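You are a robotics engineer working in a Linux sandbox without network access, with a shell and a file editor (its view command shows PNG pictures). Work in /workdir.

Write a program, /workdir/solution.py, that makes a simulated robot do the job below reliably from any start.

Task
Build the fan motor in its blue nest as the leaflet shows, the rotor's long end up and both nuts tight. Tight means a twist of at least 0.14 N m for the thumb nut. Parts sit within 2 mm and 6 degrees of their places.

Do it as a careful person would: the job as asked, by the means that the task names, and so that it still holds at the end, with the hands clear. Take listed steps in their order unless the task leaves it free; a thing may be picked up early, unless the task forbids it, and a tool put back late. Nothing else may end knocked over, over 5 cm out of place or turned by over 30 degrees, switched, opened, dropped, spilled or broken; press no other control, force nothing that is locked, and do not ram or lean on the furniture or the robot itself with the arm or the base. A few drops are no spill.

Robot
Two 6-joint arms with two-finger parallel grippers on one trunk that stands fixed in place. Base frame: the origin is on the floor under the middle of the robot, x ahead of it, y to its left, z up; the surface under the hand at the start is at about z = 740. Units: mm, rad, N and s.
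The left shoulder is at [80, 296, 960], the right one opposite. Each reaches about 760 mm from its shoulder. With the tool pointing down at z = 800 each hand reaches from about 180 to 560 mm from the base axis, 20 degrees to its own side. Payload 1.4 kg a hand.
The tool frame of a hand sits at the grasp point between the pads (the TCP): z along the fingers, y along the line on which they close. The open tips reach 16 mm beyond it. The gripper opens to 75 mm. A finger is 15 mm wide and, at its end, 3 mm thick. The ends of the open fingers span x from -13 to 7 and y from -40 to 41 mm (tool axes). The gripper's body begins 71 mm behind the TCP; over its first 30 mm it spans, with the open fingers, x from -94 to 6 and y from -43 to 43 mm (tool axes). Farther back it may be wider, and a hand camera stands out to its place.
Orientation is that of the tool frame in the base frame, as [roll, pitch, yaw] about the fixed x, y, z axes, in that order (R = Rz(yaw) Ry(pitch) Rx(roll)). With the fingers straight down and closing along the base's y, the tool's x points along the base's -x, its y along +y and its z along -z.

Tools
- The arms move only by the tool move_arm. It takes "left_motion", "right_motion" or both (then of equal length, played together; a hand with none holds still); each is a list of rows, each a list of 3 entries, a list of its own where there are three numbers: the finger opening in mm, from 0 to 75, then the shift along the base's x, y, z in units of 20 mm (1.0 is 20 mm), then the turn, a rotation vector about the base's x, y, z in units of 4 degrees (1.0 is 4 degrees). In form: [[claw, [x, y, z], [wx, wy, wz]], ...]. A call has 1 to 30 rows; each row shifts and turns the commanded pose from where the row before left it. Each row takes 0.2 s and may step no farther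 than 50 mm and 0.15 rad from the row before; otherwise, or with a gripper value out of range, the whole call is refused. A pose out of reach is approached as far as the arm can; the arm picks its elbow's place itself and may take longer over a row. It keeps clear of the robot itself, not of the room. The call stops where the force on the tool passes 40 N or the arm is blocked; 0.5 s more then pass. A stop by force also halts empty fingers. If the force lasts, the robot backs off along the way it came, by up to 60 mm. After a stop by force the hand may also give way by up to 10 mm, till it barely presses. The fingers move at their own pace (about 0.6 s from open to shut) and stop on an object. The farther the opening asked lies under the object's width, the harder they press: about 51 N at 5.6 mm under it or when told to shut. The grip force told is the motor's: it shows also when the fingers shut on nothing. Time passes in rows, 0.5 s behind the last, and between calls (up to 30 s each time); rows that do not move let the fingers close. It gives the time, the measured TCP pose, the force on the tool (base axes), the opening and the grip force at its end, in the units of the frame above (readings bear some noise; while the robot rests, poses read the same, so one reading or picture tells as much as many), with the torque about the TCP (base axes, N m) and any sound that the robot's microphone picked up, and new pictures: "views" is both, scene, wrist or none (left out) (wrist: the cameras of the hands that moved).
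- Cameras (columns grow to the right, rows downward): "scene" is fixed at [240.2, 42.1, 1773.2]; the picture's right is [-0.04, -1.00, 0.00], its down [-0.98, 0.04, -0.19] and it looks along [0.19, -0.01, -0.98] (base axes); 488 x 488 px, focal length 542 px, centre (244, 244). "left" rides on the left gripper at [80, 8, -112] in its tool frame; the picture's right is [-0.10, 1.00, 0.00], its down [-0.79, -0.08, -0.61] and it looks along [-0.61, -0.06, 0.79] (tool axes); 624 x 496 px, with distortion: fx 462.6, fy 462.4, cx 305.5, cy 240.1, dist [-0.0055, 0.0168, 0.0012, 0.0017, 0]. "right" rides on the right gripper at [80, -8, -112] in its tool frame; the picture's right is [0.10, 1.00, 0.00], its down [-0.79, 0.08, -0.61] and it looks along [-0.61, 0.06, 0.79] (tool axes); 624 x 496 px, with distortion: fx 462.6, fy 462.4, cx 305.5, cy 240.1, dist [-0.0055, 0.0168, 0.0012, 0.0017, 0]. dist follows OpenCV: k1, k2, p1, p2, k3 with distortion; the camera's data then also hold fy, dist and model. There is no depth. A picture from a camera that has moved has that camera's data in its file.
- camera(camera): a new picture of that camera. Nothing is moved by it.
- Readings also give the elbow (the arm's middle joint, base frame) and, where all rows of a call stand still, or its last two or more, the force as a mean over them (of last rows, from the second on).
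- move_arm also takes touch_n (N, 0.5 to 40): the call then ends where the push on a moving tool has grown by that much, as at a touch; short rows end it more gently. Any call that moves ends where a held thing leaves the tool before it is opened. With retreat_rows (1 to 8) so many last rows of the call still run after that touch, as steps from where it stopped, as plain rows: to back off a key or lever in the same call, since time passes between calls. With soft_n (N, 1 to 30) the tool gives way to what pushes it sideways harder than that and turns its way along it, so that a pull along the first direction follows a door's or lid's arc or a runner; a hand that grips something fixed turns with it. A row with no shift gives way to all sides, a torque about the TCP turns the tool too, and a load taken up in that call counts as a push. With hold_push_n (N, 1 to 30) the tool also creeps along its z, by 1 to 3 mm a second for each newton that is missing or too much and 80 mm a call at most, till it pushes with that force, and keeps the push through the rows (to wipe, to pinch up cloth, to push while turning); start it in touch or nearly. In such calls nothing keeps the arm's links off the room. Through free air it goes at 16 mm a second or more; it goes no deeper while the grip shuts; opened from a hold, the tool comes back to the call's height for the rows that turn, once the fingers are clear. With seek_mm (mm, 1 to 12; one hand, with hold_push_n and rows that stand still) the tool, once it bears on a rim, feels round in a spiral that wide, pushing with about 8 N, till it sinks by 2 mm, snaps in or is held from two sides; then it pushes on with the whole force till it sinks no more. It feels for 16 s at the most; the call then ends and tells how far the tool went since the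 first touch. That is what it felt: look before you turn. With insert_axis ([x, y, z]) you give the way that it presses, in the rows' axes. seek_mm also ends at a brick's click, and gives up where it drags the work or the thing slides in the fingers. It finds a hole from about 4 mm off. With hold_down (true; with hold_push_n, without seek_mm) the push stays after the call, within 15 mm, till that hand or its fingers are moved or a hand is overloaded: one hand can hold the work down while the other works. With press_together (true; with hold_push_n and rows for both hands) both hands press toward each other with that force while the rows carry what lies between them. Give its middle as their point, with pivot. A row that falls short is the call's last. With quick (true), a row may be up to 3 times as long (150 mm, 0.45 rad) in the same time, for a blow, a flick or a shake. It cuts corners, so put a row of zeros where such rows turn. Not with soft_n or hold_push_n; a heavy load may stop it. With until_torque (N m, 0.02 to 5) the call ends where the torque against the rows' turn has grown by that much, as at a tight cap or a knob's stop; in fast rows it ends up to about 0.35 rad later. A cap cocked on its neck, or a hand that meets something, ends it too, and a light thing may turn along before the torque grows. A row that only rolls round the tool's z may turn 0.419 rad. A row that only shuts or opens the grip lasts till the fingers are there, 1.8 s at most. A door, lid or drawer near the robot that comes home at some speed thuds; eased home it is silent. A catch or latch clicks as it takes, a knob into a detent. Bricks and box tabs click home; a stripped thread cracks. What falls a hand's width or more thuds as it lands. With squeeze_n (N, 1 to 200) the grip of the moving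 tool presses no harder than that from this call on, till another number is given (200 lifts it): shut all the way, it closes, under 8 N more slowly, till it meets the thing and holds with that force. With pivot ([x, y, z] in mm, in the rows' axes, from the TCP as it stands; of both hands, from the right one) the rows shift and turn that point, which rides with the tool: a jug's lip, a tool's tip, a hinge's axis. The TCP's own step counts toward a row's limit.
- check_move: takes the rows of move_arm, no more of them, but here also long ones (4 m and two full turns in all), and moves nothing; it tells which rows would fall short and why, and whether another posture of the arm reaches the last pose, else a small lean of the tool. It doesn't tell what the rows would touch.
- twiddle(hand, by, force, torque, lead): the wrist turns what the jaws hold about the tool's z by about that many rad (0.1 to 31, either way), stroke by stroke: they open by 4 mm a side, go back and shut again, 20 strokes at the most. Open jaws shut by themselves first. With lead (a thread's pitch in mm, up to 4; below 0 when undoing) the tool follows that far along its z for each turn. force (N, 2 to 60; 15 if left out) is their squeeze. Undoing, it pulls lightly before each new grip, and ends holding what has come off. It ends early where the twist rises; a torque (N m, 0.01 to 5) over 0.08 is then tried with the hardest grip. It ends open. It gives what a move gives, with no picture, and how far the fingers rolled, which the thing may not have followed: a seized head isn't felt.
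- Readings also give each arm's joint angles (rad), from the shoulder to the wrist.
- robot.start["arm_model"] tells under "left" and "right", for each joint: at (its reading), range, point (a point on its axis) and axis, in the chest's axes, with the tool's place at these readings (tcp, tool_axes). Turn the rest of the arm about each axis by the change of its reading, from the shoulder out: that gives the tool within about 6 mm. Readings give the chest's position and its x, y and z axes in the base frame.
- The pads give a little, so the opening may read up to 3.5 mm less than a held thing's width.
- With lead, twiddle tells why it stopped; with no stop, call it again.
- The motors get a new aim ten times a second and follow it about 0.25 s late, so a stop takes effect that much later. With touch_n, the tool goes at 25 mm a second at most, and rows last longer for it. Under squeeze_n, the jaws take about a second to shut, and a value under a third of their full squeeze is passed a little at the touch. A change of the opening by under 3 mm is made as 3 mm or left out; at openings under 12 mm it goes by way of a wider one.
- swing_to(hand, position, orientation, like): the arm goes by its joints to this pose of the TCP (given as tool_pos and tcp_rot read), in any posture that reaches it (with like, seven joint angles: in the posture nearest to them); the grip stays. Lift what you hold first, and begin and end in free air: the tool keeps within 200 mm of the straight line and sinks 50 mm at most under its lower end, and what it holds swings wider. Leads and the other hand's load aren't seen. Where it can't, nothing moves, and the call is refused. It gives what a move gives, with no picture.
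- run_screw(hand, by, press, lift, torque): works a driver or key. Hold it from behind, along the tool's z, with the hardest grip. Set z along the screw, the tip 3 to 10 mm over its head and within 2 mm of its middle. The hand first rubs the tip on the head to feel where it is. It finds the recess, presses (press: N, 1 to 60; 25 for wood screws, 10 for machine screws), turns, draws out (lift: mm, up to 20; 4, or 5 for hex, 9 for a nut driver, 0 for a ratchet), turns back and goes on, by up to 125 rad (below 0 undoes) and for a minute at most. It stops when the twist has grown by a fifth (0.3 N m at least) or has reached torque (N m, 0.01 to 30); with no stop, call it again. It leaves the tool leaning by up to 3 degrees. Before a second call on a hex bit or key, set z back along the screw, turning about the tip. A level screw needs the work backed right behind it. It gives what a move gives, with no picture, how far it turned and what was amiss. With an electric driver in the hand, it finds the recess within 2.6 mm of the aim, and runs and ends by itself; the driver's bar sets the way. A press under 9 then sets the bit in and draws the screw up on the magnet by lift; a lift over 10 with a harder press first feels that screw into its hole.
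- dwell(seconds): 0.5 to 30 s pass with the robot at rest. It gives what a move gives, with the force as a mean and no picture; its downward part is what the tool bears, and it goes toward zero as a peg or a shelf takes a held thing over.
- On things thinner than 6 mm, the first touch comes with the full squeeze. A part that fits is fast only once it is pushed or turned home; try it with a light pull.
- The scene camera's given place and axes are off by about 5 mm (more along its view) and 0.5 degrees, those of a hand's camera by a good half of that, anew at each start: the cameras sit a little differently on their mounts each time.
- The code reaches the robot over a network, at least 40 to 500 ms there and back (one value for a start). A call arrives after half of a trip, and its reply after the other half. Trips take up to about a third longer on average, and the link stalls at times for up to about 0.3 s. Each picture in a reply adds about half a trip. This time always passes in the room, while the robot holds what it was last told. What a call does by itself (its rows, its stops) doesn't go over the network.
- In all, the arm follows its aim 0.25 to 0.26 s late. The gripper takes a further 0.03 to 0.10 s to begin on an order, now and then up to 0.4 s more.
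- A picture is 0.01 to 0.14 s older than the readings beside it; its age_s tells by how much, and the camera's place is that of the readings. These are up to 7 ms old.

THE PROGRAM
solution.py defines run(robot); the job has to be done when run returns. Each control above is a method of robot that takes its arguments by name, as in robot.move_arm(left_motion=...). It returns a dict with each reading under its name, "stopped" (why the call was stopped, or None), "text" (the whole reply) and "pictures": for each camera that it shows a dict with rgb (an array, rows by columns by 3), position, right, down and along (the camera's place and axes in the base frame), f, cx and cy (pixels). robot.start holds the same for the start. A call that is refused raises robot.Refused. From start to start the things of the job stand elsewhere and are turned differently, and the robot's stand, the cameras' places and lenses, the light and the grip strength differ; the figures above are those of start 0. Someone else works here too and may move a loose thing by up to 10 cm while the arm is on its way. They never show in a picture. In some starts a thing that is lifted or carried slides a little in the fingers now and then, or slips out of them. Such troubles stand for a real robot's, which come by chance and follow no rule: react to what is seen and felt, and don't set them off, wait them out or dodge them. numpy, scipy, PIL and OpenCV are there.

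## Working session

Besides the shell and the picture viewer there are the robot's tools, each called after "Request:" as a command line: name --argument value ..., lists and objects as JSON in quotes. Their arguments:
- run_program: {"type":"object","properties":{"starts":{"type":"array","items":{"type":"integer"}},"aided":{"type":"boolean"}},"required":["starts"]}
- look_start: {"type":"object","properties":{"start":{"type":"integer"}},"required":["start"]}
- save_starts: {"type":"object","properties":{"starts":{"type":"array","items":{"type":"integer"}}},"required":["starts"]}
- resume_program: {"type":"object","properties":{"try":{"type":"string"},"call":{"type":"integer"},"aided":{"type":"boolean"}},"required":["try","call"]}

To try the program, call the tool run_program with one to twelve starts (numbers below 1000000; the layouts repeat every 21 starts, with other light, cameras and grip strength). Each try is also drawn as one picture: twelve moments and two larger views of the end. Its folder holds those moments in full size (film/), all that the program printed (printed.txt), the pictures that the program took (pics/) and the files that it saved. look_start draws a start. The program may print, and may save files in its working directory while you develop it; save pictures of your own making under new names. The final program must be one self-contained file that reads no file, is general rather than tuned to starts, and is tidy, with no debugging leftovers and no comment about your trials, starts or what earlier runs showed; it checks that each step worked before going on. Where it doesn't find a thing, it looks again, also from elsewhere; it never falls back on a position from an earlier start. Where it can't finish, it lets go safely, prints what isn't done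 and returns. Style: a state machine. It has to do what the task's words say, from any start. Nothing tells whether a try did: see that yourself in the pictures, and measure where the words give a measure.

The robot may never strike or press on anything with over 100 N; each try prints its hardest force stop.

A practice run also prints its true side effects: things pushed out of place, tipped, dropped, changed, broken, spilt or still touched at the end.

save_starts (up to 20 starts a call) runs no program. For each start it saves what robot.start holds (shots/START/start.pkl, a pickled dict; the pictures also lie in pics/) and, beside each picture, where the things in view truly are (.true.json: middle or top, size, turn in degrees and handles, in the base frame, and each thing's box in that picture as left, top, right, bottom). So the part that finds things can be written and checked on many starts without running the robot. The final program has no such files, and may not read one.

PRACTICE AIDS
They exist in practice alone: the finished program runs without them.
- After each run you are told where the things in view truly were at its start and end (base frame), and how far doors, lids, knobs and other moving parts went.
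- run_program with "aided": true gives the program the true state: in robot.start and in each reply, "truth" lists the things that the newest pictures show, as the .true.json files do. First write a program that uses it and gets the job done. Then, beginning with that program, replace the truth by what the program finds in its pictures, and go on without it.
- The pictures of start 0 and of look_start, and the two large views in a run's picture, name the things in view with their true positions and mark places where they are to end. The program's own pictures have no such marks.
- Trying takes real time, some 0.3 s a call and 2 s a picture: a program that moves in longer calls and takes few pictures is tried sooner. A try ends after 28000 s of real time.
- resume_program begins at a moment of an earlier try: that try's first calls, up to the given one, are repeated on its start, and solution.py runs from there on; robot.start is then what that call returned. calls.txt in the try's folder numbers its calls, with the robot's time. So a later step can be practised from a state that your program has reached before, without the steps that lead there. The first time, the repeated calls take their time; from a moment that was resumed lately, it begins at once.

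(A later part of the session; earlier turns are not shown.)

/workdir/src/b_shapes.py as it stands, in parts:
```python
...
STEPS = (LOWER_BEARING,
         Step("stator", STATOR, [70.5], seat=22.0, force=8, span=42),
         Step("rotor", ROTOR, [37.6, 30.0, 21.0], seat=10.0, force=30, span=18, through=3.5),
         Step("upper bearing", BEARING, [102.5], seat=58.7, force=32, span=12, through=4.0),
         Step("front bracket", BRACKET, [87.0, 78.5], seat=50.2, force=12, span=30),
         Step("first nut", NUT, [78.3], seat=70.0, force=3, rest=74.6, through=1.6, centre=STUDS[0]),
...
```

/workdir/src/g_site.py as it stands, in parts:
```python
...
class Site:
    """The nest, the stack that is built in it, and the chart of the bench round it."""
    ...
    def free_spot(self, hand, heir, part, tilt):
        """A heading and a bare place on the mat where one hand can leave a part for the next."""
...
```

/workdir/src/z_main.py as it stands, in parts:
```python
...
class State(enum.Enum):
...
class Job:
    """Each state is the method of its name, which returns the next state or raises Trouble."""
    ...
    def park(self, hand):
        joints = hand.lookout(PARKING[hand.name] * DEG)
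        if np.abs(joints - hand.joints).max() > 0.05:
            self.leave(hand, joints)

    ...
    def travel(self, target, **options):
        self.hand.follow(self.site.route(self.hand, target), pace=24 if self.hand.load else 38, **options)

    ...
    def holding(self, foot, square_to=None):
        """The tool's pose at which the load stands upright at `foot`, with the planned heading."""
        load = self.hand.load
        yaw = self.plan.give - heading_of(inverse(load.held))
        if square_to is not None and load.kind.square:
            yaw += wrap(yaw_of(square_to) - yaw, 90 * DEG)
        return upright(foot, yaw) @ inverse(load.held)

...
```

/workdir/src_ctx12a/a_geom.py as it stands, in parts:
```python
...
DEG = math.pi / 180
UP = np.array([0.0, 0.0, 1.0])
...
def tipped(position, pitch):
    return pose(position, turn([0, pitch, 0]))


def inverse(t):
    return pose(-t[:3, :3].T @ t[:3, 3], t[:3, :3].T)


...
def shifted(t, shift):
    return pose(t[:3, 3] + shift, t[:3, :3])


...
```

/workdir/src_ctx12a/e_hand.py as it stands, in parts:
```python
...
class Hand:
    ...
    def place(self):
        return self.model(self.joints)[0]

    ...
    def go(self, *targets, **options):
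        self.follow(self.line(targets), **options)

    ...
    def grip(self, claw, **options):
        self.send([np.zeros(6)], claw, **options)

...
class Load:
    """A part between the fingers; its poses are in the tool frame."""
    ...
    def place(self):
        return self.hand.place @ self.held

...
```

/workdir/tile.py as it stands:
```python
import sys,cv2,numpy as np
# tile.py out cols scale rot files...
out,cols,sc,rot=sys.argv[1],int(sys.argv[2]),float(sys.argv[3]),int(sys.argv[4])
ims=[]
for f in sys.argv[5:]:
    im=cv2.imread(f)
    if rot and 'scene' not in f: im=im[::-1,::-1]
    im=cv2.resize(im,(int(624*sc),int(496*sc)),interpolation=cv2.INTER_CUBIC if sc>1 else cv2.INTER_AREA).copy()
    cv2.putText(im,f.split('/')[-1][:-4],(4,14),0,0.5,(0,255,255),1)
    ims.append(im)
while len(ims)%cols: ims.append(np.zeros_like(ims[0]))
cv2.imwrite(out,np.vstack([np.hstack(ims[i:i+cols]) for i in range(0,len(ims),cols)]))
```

```bash
cd /workdir && grep -n "== \|TROUBLE\|chart\|see " runs/087_start195/log.txt | sed -n '/first nut/,$p' | cut -c1-170 | head -70; ls runs/087_start195/pics | tail -60 | grep png | tr '\n' ' '; cat pp.py; cat build.py
```

```text
208:== SURVEY first nut call 189 pics 121 t 383.0 real 481
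209:  chart [('thumb nut', 436.0, 119.0), ('thumb nut', 606.0, 151.0)]
212:== PICK first nut call 195 pics 126 t 396.8 real 492
213:  see 0.87 [ 0.16  0.16  0.43  0.06 -0.01 -0.  ] miss [-11.83 -14.79  49.19   0.41  -0.53  -0.3 ]
214:  see 0.81 [-1.2   0.44  0.8   0.05 -0.04 -0.03] miss [-2.02 -1.31 14.68  0.27 -0.07  0.1 ]
215:  see 0.91 [ 0.64 -0.61  0.51  0.06 -0.01 -0.  ] miss [-0.29 -1.45  3.65 -0.05  0.29 -0.26]
217:  see 0.82 [-0.15 -0.28 -0.24  0.03 -0.02  0.  ] miss [-0.3  -0.35  0.59 -0.06  0.09 -0.  ]
221:== INSERT first nut call 203 pics 131 t 412.0 real 506
224:TROUBLE INSERT stopped in row 6 (right hand): the held thing left the tool; the commanded pose is now the measured one
226:== RECOVER first nut call 204 pics 132 t 414.9 real 509
229:== CHECK first nut call 206 pics 132 t 416.9 real 510
232:== SURVEY first nut call 208 pics 133 t 420.1 real 513
233:  chart [('thumb nut', 603.0, 149.0), ('thumb nut', 415.0, 93.0)]
236:== PICK first nut call 214 pics 138 t 433.6 real 524
237:  see 0.68 [ 1.11 -2.78 -0.51 -0.    0.01  0.  ] miss [-14.97 -13.06  45.23   0.18  -0.14  -0.03]
238:  see 0.62 [ 1.54 -0.43 -0.67  0.03  0.02  0.03] miss [-5.14 -1.25 13.27 -0.25  0.26  0.19]
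239:  see 0.6 [-0.26  0.49 -0.73 -0.   -0.02 -0.01] miss [-1.26  0.86  3.08 -0.29  0.18  0.18]
241:  see 0.66 [ 0.5  -0.17 -0.04 -0.   -0.01 -0.01] miss [-0.4   0.15  0.4  -0.15 -0.18  0.06]
245:== INSERT first nut call 223 pics 143 t 450.4 real 537
251:== RELEASE first nut call 227 pics 147 t 460.3 real 552
253:== CHECK first nut call 230 pics 147 t 464.1 real 559
256:== SURVEY first nut call 231 pics 148 t 466.1 real 561
257:  chart [('thumb nut', 605.0, 151.0)]
260:== PICK first nut call 252 pics 166 t 513.5 real 598
261:  see 0.94 [-1.09 -2.38 -0.07 -0.01 -0.04 -0.  ] miss [-19.7    6.32  46.61  -0.16  -0.05  -0.36]
262:  see 0.9 [-0.05 -0.29  0.31 -0.01 -0.03  0.01] miss [-3.72  2.97 15.24 -0.2  -0.1  -0.38]
263:  see 0.76 [ 0.54  1.21  0.09 -0.03 -0.01 -0.02] miss [-0.69  2.62  3.04 -0.09 -0.2   0.  ]
265:  see 0.78 [ 0.11  0.07 -0.28 -0.01 -0.    0.  ] miss [ 0.65  0.52 -0.09 -0.15 -0.13 -0.1 ]
269:== INSERT first nut call 260 pics 171 t 529.1 real 610
281:== RELEASE first nut call 271 pics 180 t 550.4 real 659
283:== CHECK first nut call 274 pics 180 t 554.1 real 666
286:== RUN_DOWN first nut call 275 pics 181 t 556.2 real 667
288:== NEXT_STEP first nut call 275 pics 181 t 556.2 real 667
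291:== SURVEY second nut call 275 pics 181 t 556.2 real 667
292:  chart [('thumb nut', 734.0, 36.0)]
294:TROUBLE SURVEY no hand can bring the thumb nut to its place
296:== RECOVER second nut call 281 pics 186 t 569.9 real 677
299:== CHECK second nut call 283 pics 186 t 572.7 real 679
302:== SURVEY second nut call 284 pics 187 t 576.0 real 681
303:  chart [('thumb nut', 734.0, 37.0)]
305:TROUBLE SURVEY no hand can bring the thumb nut to its place
307:== RECOVER second nut call 290 pics 192 t 589.5 real 690
310:== CHECK second nut call 292 pics 192 t 592.1 real 692
313:== SURVEY second nut call 293 pics 193 t 596.0 real 694
314:  chart []
316:TROUBLE SURVEY no thumb nut is to be seen on the bench
318:== RECOVER second nut call 314 pics 211 t 643.0 real 726
321:== CHECK second nut call 316 pics 211 t 645.0 real 727
324:== SURVEY second nut call 317 pics 212 t 648.9 real 729
325:  chart []
327:TROUBLE SURVEY no thumb nut is to be seen on the bench
329:== RECOVER second nut call 337 pics 230 t 692.9 real 760
332:== CHECK second nut call 339 pics 230 t 695.0 real 761
335:== SURVEY second nut call 340 pics 231 t 698.3 real 763
336:  chart [('thumb nut', 736.0, 40.0)]
338:TROUBLE SURVEY no hand can bring the thumb nut to its place
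340:== RECOVER second nut call 346 pics 236 t 711.7 real 772
343:== CHECK second nut call 348 pics 236 t 714.4 real 774
346:== SURVEY second nut call 349 pics 237 t 717.7 real 776
347:  chart []
349:TROUBLE SURVEY no thumb nut is to be seen on the bench
351:== RECOVER second nut call 369 pics 255 t 761.7 real 806
354:== CHECK second nut call 371 pics 255 t 763.8 real 807
357:== SURVEY second nut call 372 pics 256 t 767.0 real 809
358:  chart []
360:TROUBLE SURVEY no thumb nut is to be seen on the bench
362:== RECOVER second nut call 393 pics 274 t 814.2 real 841
365:== CHECK second nut call 395 pics 274 t 816.2 real 842
368:== SURVEY second nut call 396 pics 275 t 820.1 real 844
369:  chart []
465_right.png 466_right.png 468_left.png 469_left.png 470_left.png 473_left.png 474_left.png 475_left.png 476_left.png 479_right.png 480_right.png 483_right.png 484_right.png 485_right.png 486_left.png 487_left.png 488_left.png 489_left.png 490_left.png 491_left.png 492_left.png 494_right.png 495_right.png 496_right.png 497_right.png 498_right.png 499_right.png 502_left.png 503_left.png 504_left.png import sys,glob,os
# pp.py run first last [cols scale] : tiles the pictures first+1..last in the log's count
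def pics(run): return sorted([f for f in glob.glob(f'/workdir/runs/{run}*/pics/*.png') if not os.path.basename(f).startswith('000')],key=lambda f:int(os.path.basename(f).split('_')[0]))
if __name__=='__main__':
    a=sys.argv;P=pics(a[1])[int(a[2]):int(a[3])]
    os.system(f'python /workdir/tile.py /workdir/tmp/a.png {a[4] if len(a)>4 else 3} {a[5] if len(a)>5 else 0.9} 1 '+' '.join(P))
import sys,glob,re
# build.py final | dev [run call STATE] | files...
src=''.join(open(f).read() for f in sorted(glob.glob('/workdir/src/[a-z]_*.py')))
a=sys.argv[1:] or ['dev']
if a[0]=='final': src=''.join(l for l in src.splitlines(True) if not l.rstrip().endswith('#D'))
else:
    src+=open('/workdir/devrun.py').read()+'RESUME=%r\n'%((a[1],int(a[2]),a[3]) if len(a)>3 else None,)
    if len(a)==2 or len(a)==5: src+=open(a[-1]).read()
open('/workdir/solution.py','w').write(src)
```

```bash
cd /workdir && sed -n '1,/^class Load/p' src/e_hand.py
```

```text
# ---------------------------------------------------------------------------------------------
# A hand: where it truly is, and how to take it somewhere
# ---------------------------------------------------------------------------------------------

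OPEN = 75.0
HARDEST = 200.0
FRICTION = np.array([5.5, 15.0, 8.0, 6.5, 7.5, 5.0]) * 1e-3  # how far each joint trails its aim (rad)
SCATTER = np.array([1.5, 3.0, 3.5, 3.5, 2.0, 2.0]) * 1e-3  # of where a joint comes to rest (rad)
WANDER = 0.7  # of where the tool comes to rest besides (mm)
PLAY = np.array([3.0, 0.5, 0.5, 1.0, 2.0, 1.0]) * 1e-3  # half the backlash of each joint (rad)
STIFFNESS = np.array([80.0, 80.0, 80.0, 10.0, 10.0, 10.0])  # N m per rad
LINK_MASSES = (1.2, 1.0, 0.45, 0.4, 0.75)
NO_FORCE = np.zeros(3)

# The errors that each hand learns from its pictures.
OFFSETS, SAG, SLACK, TOOL, FRAME, LOCAL, SUBJECT = (slice(i, i + 6) for i in range(0, 42, 6))
ERROR_SPREAD = np.r_[0.0, [0.04] * 5, 0.06 / STIFFNESS, [0.4] * 6, [1.5] * 3, 0.01, 0.01, 0.0,
                     25.0, 25.0, 6.0, 0.012, 0.012, 0.08, [0.5] * 3, [0.002] * 3, [0.0] * 6]
SURPRISE = 18.0  # chi-square of a fit that the known doubt does not explain
UPSET = uncertainty(2.5, 0.6)
MIDDLE = np.array([520.0, 0.0, BENCH])  # the frame's own error turns about this point


class Trouble(Exception):
    """Something went otherwise than planned; the step may be tried again."""


def lever(arm):
    """Turns a nudge about one point into the same nudge about a point `arm` further."""
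    matrix = np.eye(6)
    matrix[:3, 3:] = np.cross(arm, np.eye(3))
    return matrix


class Lag:
    """Learns where the joints rest beside their aim: off by a droop, and behind by friction."""

    def __init__(self):
        self.values = np.r_[np.zeros(6), FRICTION]
        self.doubt = np.diag(np.r_[[0.002] * 6, 0.25 * FRICTION, [1.0] * 3, [0.0] * 3] ** 2)

    def offset(self, lead):
        """`lead` is the way that each joint went last, from -1 to 1."""
        return self.values[:6] - lead * self.values[6:]

    def lose_command(self):
        """Allows for the robot having set its commanded pose anew, as it does after a stop."""
        self.doubt[12:, 12:] += uncertainty(8, 2)

    def learn(self, surprise, lead, way, per_drift):
        """Takes in how far the joints missed. Returns the share of it that is drift of the commanded pose."""
        self.doubt += np.diag(np.r_[np.r_[[0.0015] * 6, 0.15 * FRICTION] ** 2 * way, [0.15 ** 2] * 3, [0.0] * 3])
        moved = np.abs(lead) > 0.99
        slopes, per_mm = np.hstack([np.eye(6), -np.diag(lead), per_drift])[moved], per_drift[moved, :3]
        spread = slopes @ self.doubt @ slopes.T + np.diag(SCATTER[moved] ** 2) + per_mm @ per_mm.T * WANDER ** 2
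        weighted = np.linalg.solve(spread, surprise[moved])
        step = self.doubt @ slopes.T @ weighted * 4 / max(4.0, math.sqrt(surprise[moved] @ weighted))
        self.doubt -= self.doubt @ slopes.T @ np.linalg.solve(spread, slopes @ self.doubt)
        self.values += step[:12]
        return step[12:]


class Hand:
    """Poses are true ones, in the frame that the nest fixes; `joints` are the motors' readings."""

    def __init__(self, robot, name):
        self.robot = robot
        self.name = name
        self.side = 1 if name == "left" else -1
        self.chain = Chain(robot.start, name)
        self.errors = np.zeros(len(ERROR_SPREAD))
        self.errors[SAG] = 0.08 / STIFFNESS
        self.doubt = np.diag(ERROR_SPREAD ** 2)
        self.lag = Lag()
        self.subject = None
        self.load = None
        self.weight = 0.0
        self.push = NO_FORCE
        self.slack = np.zeros(6)
        self.claw = OPEN
        self.joints = np.array(robot.start[name + "_joint angles"])[self.chain.used]
        self.take(robot.start)
        self.command, self.aim = self.read, self.joints
        self.mount = inverse(self.read) @ View(robot.start["pictures"][name]).camera

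    # ----- readings

    def take(self, reply):
        self.reply = reply
        self.read = pose(reply[self.name + "_tool_pos"],
                         Rotation.from_euler("xyz", reply[self.name + "_tcp_rot"]).as_matrix())
        self.opening = reply[self.name + "_opening"]
        joints = np.array(reply[self.name + "_joint angles"])[self.chain.used]
        weights = np.array([5.0] * 3 + [0.7e3] * 3)  # against the noise of the joints' own readings
        slopes = self.chain.jacobian(joints) * weights[:, None]
        miss = difference(self.read, self.chain.forward(joints)) * weights
        self.pass_through(joints + np.linalg.solve(slopes.T @ slopes + 1e6 * np.eye(6), slopes.T @ miss))

    def pass_through(self, joints):
        """Follows the backlash, and lets the local error fade with the way gone."""
        self.slack = np.clip(self.slack + (joints - self.joints) / PLAY, -1, 1)
        kept = math.exp(-np.linalg.norm(joints - self.joints) / 0.6)
        self.joints = joints
        self.errors[LOCAL] *= kept
        self.doubt[LOCAL] *= kept
        self.doubt[:, LOCAL] *= kept
        self.doubt[LOCAL, LOCAL] += np.diag(ERROR_SPREAD[LOCAL] ** 2) * (1 - kept ** 2) * 1.3

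    def twist(self, axis):
        """The torque that the motors tell of, about the upright line through `axis` (N m)."""
        force = self.reply[self.name + "_ft_force"]
        return self.reply[self.name + "_torque"][2] + np.cross(self.place[:3, 3] - axis, force)[2] / 1000

    def model(self, joints):
        """The true pose at these readings, and how it depends on the errors."""
        tool, points, axes = self.chain.frames(joints)
        centres = [points[1:3].mean(0), points[2:4].mean(0), points[3], points[4], apply(tool, [-43, 0, -95])]
        torque = (np.cross(tool[:3, 3] - points, -self.push - self.weight * UP) * axes).sum(1) / 1000
        for link, (mass, centre) in enumerate(zip(LINK_MASSES, centres)):
            torque[:link + 2] += (np.cross(centre - points, -9.81e-3 * mass * UP) * axes).sum(1)[:link + 2]
        slack = -PLAY * self.slack
        e = self.errors
        true_joints = joints + e[OFFSETS] + e[SAG] * torque + (1 + e[SLACK]) * slack
        place = nudged(pose(MIDDLE), e[FRAME]) @ pose(-MIDDLE) @ self.chain.forward(true_joints)
        place = nudged(place @ nudged(np.eye(4), e[TOOL]), e[LOCAL])
        jacobian = self.chain.jacobian(true_joints)
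        return place, np.hstack([jacobian, jacobian * torque, jacobian * slack, np.kron(np.eye(2), place[:3, :3]),
                                 lever(place[:3, 3] - MIDDLE - e[FRAME][:3]), np.eye(6), np.zeros((6, 6))])

    @property
    def place(self):
        return self.model(self.joints)[0]

    def joints_for(self, target, joints=None):
        """The readings at which the tool is at `target`, and what is missed (mm)."""
        joints = self.chain.guess(target) if joints is None else joints
        for _ in range(2):
            as_read = self.chain.forward(joints) @ inverse(self.model(joints)[0]) @ target
            joints, miss = self.chain.solve(as_read, joints)
        return joints, miss

    def reach(self, target, bend=0.7):
        """The readings for `target` if it lies well within reach, else None."""
        joints, miss = self.joints_for(target)
        room = np.minimum(joints - self.chain.limits[:, 0], self.chain.limits[:, 1] - joints)
        return joints if miss < 0.5 and joints[2] > bend and room.min() > 0.12 else None

    def bearing_of(self, point):
        """The heading that points straight out from the shoulder toward `point`, and its distance."""
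        way = np.asarray(point)[:2] - self.chain.points[0][:2]
        return math.atan2(way[1], way[0]), float(np.linalg.norm(way))

    def nearest(self, target):
        """The readings for `target`, drawn toward the shoulder and out of a backward tilt as far as is needed."""
        heading = self.bearing_of(target[:3, 3])[0]
        for back in range(0, 300, 8):
            righted = target @ tipped([0, 0, 0], np.clip(tilt_of(target), -back * DEG / 2, 0))
            joints = self.reach(shifted(righted, -back * level(heading)), 0.62)
            if joints is not None:
                return joints
        raise Trouble(f"a pose is out of the {self.name} arm's reach")

    def spheres(self, joints):
        """Balls (x, y, z, radius) that cover the arm from the shoulder to the fingertips."""
        tool, points, _ = self.chain.frames(joints)
        links = np.vstack([np.linspace(points[1], points[2], 6), np.linspace(points[2], points[3], 6), points[4]])
        return np.vstack([np.c_[links, np.full(len(links), 60.0)],
                          np.c_[apply(tool, HAND_BALLS[:, :3]), HAND_BALLS[:, 3]]])

    def body(self):
        return gripper_shape(self.opening, self.side), self.place

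    # ----- pictures

    def view(self):
        """A picture from this hand's camera, at the pose that the camera is believed to have."""
        if self.name not in (self.reply.get("pictures") or {}):
            self.reply = {**self.reply, "pictures": self.robot.camera(camera=self.name)["pictures"]}
        view = View(self.reply["pictures"][self.name])
        view.camera = self.place @ self.mount
        return view

    def find_mount(self):
        """Measures how the camera sits, from the outline of the fingers."""
        view = self.view()
        view.camera = self.mount
        fingers = Shape()
        fingers.samples = gripper_shape(self.opening, self.side).samples
        tries = []
        for depth in (-4, 0, 4):
            start = pose(view.camera[:3, 2] * depth)
            shift, score = view.best_shift(fingers, start, 30)
            tries.append((score, shifted(start, (view.rays(view.centre + shift) - view.rays(view.centre)) * 130)))
        fit = view.fit(fingers, np.eye(4), uncertainty(3, 0.25), start=max(tries, key=lambda t: t[0])[1],
                       spreads=WIDE)
        if fit.good(0.75):
            self.mount = inverse(fit.place) @ self.mount
        return fit.good(0.75)

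    def attend(self, place, covariance):
        """Makes a loose thing the subject, whose pose is then learnt along with the hand's errors."""
        self.subject = place
        self.errors[SUBJECT] = 0
        self.doubt[SUBJECT] = self.doubt[:, SUBJECT] = 0
        self.doubt[SUBJECT, SUBJECT] = covariance

    def loosen(self, home, covariance, kept):
        """Allows for the subject having been pushed about within its play round `home`."""
        self.subject = nudged(home, kept * difference(self.subject, home))
        self.doubt[SUBJECT] *= kept
        self.doubt[:, SUBJECT] *= kept
        self.doubt[SUBJECT, SUBJECT] += covariance * (1 - kept ** 2)

    def measure(self, view, shape, place=None, others=(), wary=True, **options):
        """Fits a fixed thing at `place`, or else the subject. A surprise is put down to a passing error."""
        expected = self.subject if place is None else place
        tool, slopes = self.model(self.joints)
        slopes = -lever(expected[:3, 3] - tool[:3, 3]) @ slopes
        slopes[:, SUBJECT] = np.eye(6) * (place is None)
        covariance = slopes @ self.doubt @ slopes.T
        fit = view.fit(shape, expected, covariance, [self.body(), *others], **options)
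        fit.slopes, fit.covariance, fit.step = slopes, covariance, difference(fit.place, expected)
        if wary and fit.good() and fit.step @ np.linalg.solve(covariance, fit.step) > SURPRISE:
            trace("(!)", end="")  #D
            self.doubt[LOCAL, LOCAL] += UPSET
            return self.measure(view, shape, place, others, wary=False, start=fit.place)
        return fit

    def learn(self, fit, view):
        record("fit", self, fit=fit)  #D
        shared = self.doubt @ fit.slopes.T
        self.errors += shared @ np.linalg.solve(fit.covariance, fit.step)
        weights = np.linalg.solve(np.eye(6) + fit.information @ fit.covariance, fit.information)
        self.doubt -= shared @ weights @ shared.T
        self.doubt = (self.doubt + self.doubt.T) / 2
        self.doubt[LOCAL, LOCAL] += np.diag(ERROR_SPREAD[LOCAL] ** 2) * 0.03
        if self.subject is not None:
            self.subject = nudged(self.subject, self.errors[SUBJECT])
            self.errors[SUBJECT] = 0
        view.camera = self.place @ self.mount

    def track(self, view, shape, place=None, others=(), agreement=0.7):
        """Learns from a thing in the picture, searching more widely if it is not where expected."""
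        fit = self.measure(view, shape, place, others)
        if fit.count > 40 and fit.agreement < agreement:
            self.doubt[LOCAL, LOCAL] += UPSET
            start = view.locate(shape, self.subject if place is None else place, 36, [self.body(), *others])[0]
            fits = [self.measure(view, shape, place, others, **options)
                    for options in ({}, {"start": start, "spreads": WIDE})]
            fit = max(fits, key=lambda found: found.agreement)
        if fit.good(count=40):
            self.learn(fit, view)
        trace(f"[{fit.agreement:.2f}/{fit.count}]", end="")  #D
        return fit.good(count=40)

    # ----- moves

    def play(self, aims, claw, **options):
        """One row for each set of joint aims, or more where the step would be too long."""
        steps = []
        for aim in aims:
            whole = difference(self.chain.forward(aim), self.command)
            count = 1 + int(max(np.linalg.norm(whole[:3]) / 47, np.linalg.norm(whole[3:]) / 0.145))
            steps += [whole / count] * count
            self.command, self.aim = nudged(self.command, whole), aim
        self.send(steps, claw, **options)

    def send(self, steps, claw, look=False, **options):
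        self.claw = float(claw)
        rows = [[self.claw, (step[:3] / 20).tolist(), (step[3:] / (4 * DEG)).tolist()]
                for step in steps + [np.zeros(6)] * look]
        for first in range(0, len(rows), 30):
            if look and first + 30 >= len(rows):
                options["views"] = "wrist"
            reply = self.robot.move_arm(**{self.name + "_motion": rows[first:first + 30]}, **options)
            self.take(reply)
            record("move", self, options=options)  #D
            if "the measured one" in reply["text"] or "out of reach" in reply["text"]:
                self.command, self.aim = self.read, self.joints
                self.lag.lose_command()
            if "torque grew" in (reply["stopped"] or ""):
                return
            if reply["stopped"]:
                raise Trouble(reply["stopped"])

    def aim_for(self, joints, lead):
        """The aim at which the joints rest at these readings, under the load and the push."""
        torque = self.chain.jacobian(joints)[:3].T @ (self.push + self.weight * UP) / 1000
        return joints + torque / STIFFNESS - self.lag.offset(lead)

    def spaced(self, route, pace):
        """Joint readings for rows of at most `pace` mm along the route, easing in and out."""
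        fine = np.vstack([np.linspace(a, b, 2 + int(np.abs(b - a).max() / 0.05))[:-1]
                          for a, b in zip(route, route[1:])] + [route[-1]])
        poses = [self.chain.forward(joints) for joints in fine]
        steps = np.array([difference(b, a) for a, b in zip(poses, poses[1:])])
        way = np.r_[0, np.cumsum(np.maximum(np.linalg.norm(steps[:, :3], axis=1),
                                            np.linalg.norm(steps[:, 3:], axis=1) * 280) + 1e-9)]
        count = math.ceil(way[-1] / pace) + (way[-1] > pace / 2)
        speeds = np.minimum(1, np.minimum(np.arange(count) + 1, count - np.arange(count)) / 2)
        marks = np.cumsum(speeds) / speeds.sum() * way[-1]
        return np.array([np.interp(marks, way, column) for column in fine.T]).T

    def follow(self, route, pace=38, claw=None, free=True, **options):
        """Follows a list of joint readings. `free` tells that nothing is touched at the end."""
        start, lead, aims = self.joints, np.zeros(6), []
        for joints in self.spaced([start, *route], pace):
            lead = np.clip(lead + (joints - self.joints) / 1.2e-3, -1, 1)
            aims.append(self.aim_for(joints, lead))
            self.pass_through(joints)
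        self.play(aims, self.claw if claw is None else claw, **options)
        if free:
            record("land", self, miss=self.joints - route[-1], lead=lead, way=route[-1] - start)  #D
            axes = block_diag(np.eye(3), self.command[:3, :3])
            per_drift = np.linalg.pinv(self.chain.jacobian(self.joints)) @ axes
            drift = self.lag.learn(self.joints - route[-1], lead, np.linalg.norm(self.joints - start), per_drift)
            self.command = nudged(self.command, axes @ drift)

    def line(self, targets):
        """Joint readings along straight lines through the given poses."""
        route, place, joints = [], self.place, self.joints
        for target in targets:
            step = difference(target, place)
            count = 1 + int(max(np.linalg.norm(step[:3]) / 20, np.linalg.norm(step[3:]) / 0.1))
            for i in range(count):
                joints, miss = self.joints_for(nudged(place, step * (i + 1) / count), joints)
                if miss > 3 or joints[2] < 0.35:
                    raise Trouble(f"a pose is out of the {self.name} arm's reach")
                route.append(joints)
            place = target
        return route

    def fine(self, target, point):
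        """Readings for a pose close by. A small turn of the shoulder is left to the wrist, which is finer."""
        joints = self.line([target])[-1]
        spare = joints[0] - self.joints[0]
        if abs(spare) < 0.005:
            slopes = np.diag([1, 1, 1, 25, 25, 100]) @ lever(point - self.place[:3, 3]) @ self.chain.jacobian(joints)
            joints += np.r_[-spare, np.linalg.lstsq(slopes[:, 1:], slopes[:, 0] * spare, rcond=None)[0]]
        return joints

    def go(self, *targets, **options):
        self.follow(self.line(targets), **options)

    def settle(self, target, tolerance, claw=None):
        """Goes to a pose close by, and again while the readings tell that it was missed."""
        too_high = 0
        for attempt in range(8):
            miss = difference(self.place, target)[:3]
            if np.abs(miss).max() < tolerance * (1 + 0.1 * attempt):
                return
            too_high = too_high + 1 if miss[2] > 3.5 else 0
            if too_high > 4:
                raise Trouble(f"something holds the {self.name} hand up")
            self.follow([self.fine(target, apply(target, [0, 0, FINGER_END]))], pace=3, claw=claw)

    def ease(self):
        """Ends any push, so that the arm stays where it is when the fingers open."""
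        rows, self.push = 2 + int(-self.push[2] / 4), NO_FORCE
        self.play(np.linspace(self.aim, self.aim_for(self.joints, 0), rows)[1:], self.claw)

    def grip(self, claw, **options):
        self.send([np.zeros(6)], claw, **options)

    def pinch(self, width):
        """Grips a thin thing lightly. The squeeze comes out unevenly, so it is read and tried again."""
        claw = width - 0.9
        for _ in range(16):
            with contextlib.suppress(Trouble):
                self.grip(width + 6)
                self.grip(claw, squeeze_n=HARDEST)
                squeeze = self.reply[self.name + "_finger_force"]
                trace(f" pinch {claw:.2f} {self.opening} {squeeze}")  #D
                if 2.5 < squeeze < 10:
                    return
                if self.opening < width - 1.5:
                    break
                claw += 0.1 if squeeze > 5 else -0.1
        raise Trouble(f"the {self.name} hand finds no light grip")

    def lookout(self, heading, radius=280):
        """The readings at which the camera looks over the bench from high up."""
        target = pose(self.chain.points[0] * [1, 1, 0] + radius * level(heading) + (BENCH + 235) * UP,
                      tool_axes(heading, 5 * DEG))
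        return self.chain.solve(target, self.chain.guess(target))[0]

    def sight(self, point, heading, tilt, distance):
        """A pose at which the camera sees `point` beside the fingertips."""
        axes = tool_axes(heading, tilt)
        return pose(point - axes @ (LENS + distance * np.array([-0.41, 0, 0.91])), axes)


class Load:
```

```bash
cd /workdir && python pp.py 087_start195 137 143 3 0.9; cat tile.py | head -30; grep -n "def tipped" -A6 src/a_geom.py; grep -n "^FROM_\|^TO_\|^DARKER\|^BRIGHTER\|^ANY" src/*.py
```

```text
import sys,cv2,numpy as np
# tile.py out cols scale rot files...
out,cols,sc,rot=sys.argv[1],int(sys.argv[2]),float(sys.argv[3]),int(sys.argv[4])
ims=[]
for f in sys.argv[5:]:
    im=cv2.imread(f)
    if rot and 'scene' not in f: im=im[::-1,::-1]
    im=cv2.resize(im,(int(624*sc),int(496*sc)),interpolation=cv2.INTER_CUBIC if sc>1 else cv2.INTER_AREA).copy()
    cv2.putText(im,f.split('/')[-1][:-4],(4,14),0,0.5,(0,255,255),1)
    ims.append(im)
while len(ims)%cols: ims.append(np.zeros_like(ims[0]))
cv2.imwrite(out,np.vstack([np.hstack(ims[i:i+cols]) for i in range(0,len(ims),cols)]))
50:def tipped(position, pitch):
51-    return pose(position, turn([0, pitch, 0]))
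52-
53-
54-def inverse(t):
55-    return pose(-t[:3, :3].T @ t[:3, 3], t[:3, :3].T)
56-
src/a_geom.py:187:ANY = (0.0, 0.0, 0.0)
src/a_geom.py:188:DARKER = (-0.58, -0.58, -0.58)
src/a_geom.py:189:BRIGHTER = (0.58, 0.58, 0.58)
src/a_geom.py:190:FROM_BLUE = (0.4, 0.6, -1.0)
src/a_geom.py:191:FROM_BRASS = (-0.8, 0.0, 1.0)
src/a_geom.py:192:FROM_COPPER = (-1.0, 0.2, 0.6)
src/a_geom.py:193:FROM_RED = (-1.0, 0.6, 0.6)
src/a_geom.py:194:TO_RED = (1.0, -0.6, -0.6)
```

View /workdir/tmp/a.png

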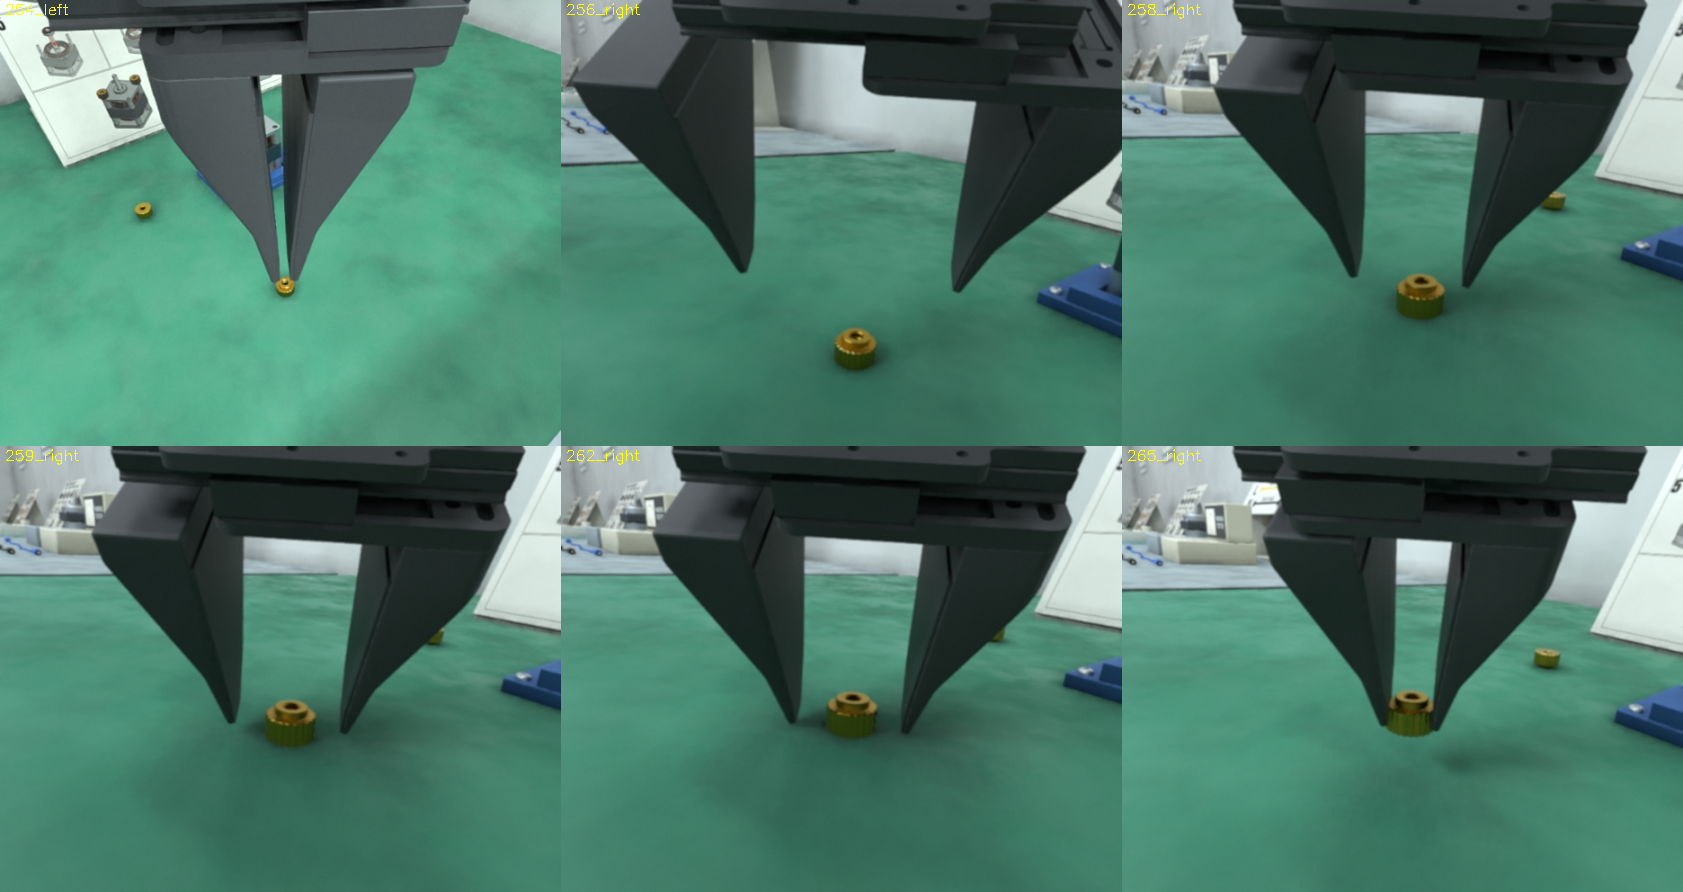

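```bash
cd /workdir && grep "truth" runs/087_start195/log.txt | tail -3 | cut -c1-600; cat x9.py; cat > x14.py <<'EOF'
# lets nuts fall in the carry, to see how they come to rest
import random
_init=Job.__init__
def init(self,robot):
    _init(self,robot);self.steps=list(STEPS[5:])+list(STEPS[:5]);self.drops=0
Job.__init__=init
def _insert(self):
    hand=self.hand;rnd=random.Random(int(hand.place[0,3]*100))
    heading,spot=self.site.free_spot(hand,hand,self.plan.part,hand.load.tilt)
    self.plan.give=heading
    h=rnd.uniform(20,90);lean=rnd.uniform(0,35)
    target=self.holding(spot+h*UP);pad=target@Load.PADS
    target=pad@tipped([0,0,0],lean*DEG)@inverse(pad)@target
    self.travel(target)
    hand.load=None;hand.weight=0
    hand.grip(40)
    hand.go(shifted(hand.place,(120-h)*UP),pace=6)
    self.robot.dwell(seconds=3)
    self.robot.camera(camera=hand.name)
    self.park(hand)
    r=self.robot.camera(camera='scene')
    print('drop h%.0f lean%.0f at'%(h,lean),spot[:2],[(t['centre'],t.get('tilt')) for t in r['truth'] if 'nut' in t['name']])
    self.drops+=1;self.last=spot
    return State.SURVEY if self.drops<2 else State.END
Job.insert=_insert
_plan=Site.plan
USED=[]
def plan(self,step,parts,may_relay):
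    if not USED: USED.extend(p.foot for p in parts)
    parts=[p for p in parts if any(np.linalg.norm(p.foot-u)<8 for u in USED)] or parts
    return _plan(self,step,parts,False)
Site.plan=plan
TROUBLES=1
EOF
python build.py dev x14.py
```

```text
  truth [('ball bear', 585.0, -10.0, 59.0, 0), ('ball bear', 585.0, -10.0, 14.0, 0), ('wound sta', 585.0, -10.0, 22.0, 0), ('rotor', 585.0, -10.0, 10.0, 0), ('front mot', 585.0, -10.0, 50.0, 0), ('thumb nut', 738.0, 23.0, -3.0, 90), ('thumb nut', 608.0, -33.0, 75.0, 0)]
  truth [('ball bear', 585.0, -10.0, 59.0, 0), ('ball bear', 585.0, -10.0, 14.0, 0), ('wound sta', 585.0, -10.0, 22.0, 0), ('rotor', 585.0, -10.0, 10.0, 0), ('front mot', 585.0, -10.0, 50.0, 0), ('thumb nut', 738.0, 23.0, -3.0, 90), ('thumb nut', 608.0, -33.0, 75.0, 0), ('rear moto', 585.0, -10.0, 8.0, 0)]
  truth [('ball bear', 585.0, -10.0, 59.0, 0), ('ball bear', 585.0, -10.0, 14.0, 0), ('wound sta', 585.0, -10.0, 22.0, 0), ('rotor', 585.0, -10.0, 10.0, 0), ('front mot', 585.0, -10.0, 50.0, 0), ('thumb nut', 738.0, 23.0, -3.0, 90), ('thumb nut', 608.0, -33.0, 75.0, 0), ('rear moto', 585.0, -10.0, 8.0, 0)]
# topples the rotor, to practise standing it up
import random
def _T(self,w):
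    r=self.robot.camera(camera=self.hand.name)
    print(w,*[(*map(int,t['centre'][:2]),t.get('tilt')) for t in r.get('truth') or [] if t['name']=='rotor'],end=' ')
def _insert(self):
    hand=self.hand;self.cycles=getattr(self,'cycles',0)+1
    if self.cycles>2: _lg(self,40);return State.END
    for k in range(20):
        try: hand.go(nudged(hand.place,np.r_[0,0,-16,level(random.uniform(0,6.3))*10*DEG]),pace=6,free=False);break
        except Trouble: pass
    _lg(self,40);self.counts.clear();self.site.mishaps.clear();print('\n@%d tip'%self.robot.n,end=' ')
    return State.SURVEY
Job.insert=_insert
_sd=Job.set_down
Job.set_down=lambda self:_sd(self) if self.plan.part.kind.is_stray else _insert(self)
_init=Job.__init__
def init(self,robot):
    _init(self,robot);self.steps=list(STEPS[2:])+[STEPS[1]]
Job.__init__=init
_lg=Job.let_go
def _let(self,rise):
    _T(self,'b');_lg(self,rise);_T(self,'a')
Job.let_go=_let
_rc=Job.recover
def _rec_(self):
    print('<<%d %s>>'%(self.robot.n,self.trouble[:50]),end=' ');return _rc(self)
Job.recover=_rec_
TROUBLES=3
```

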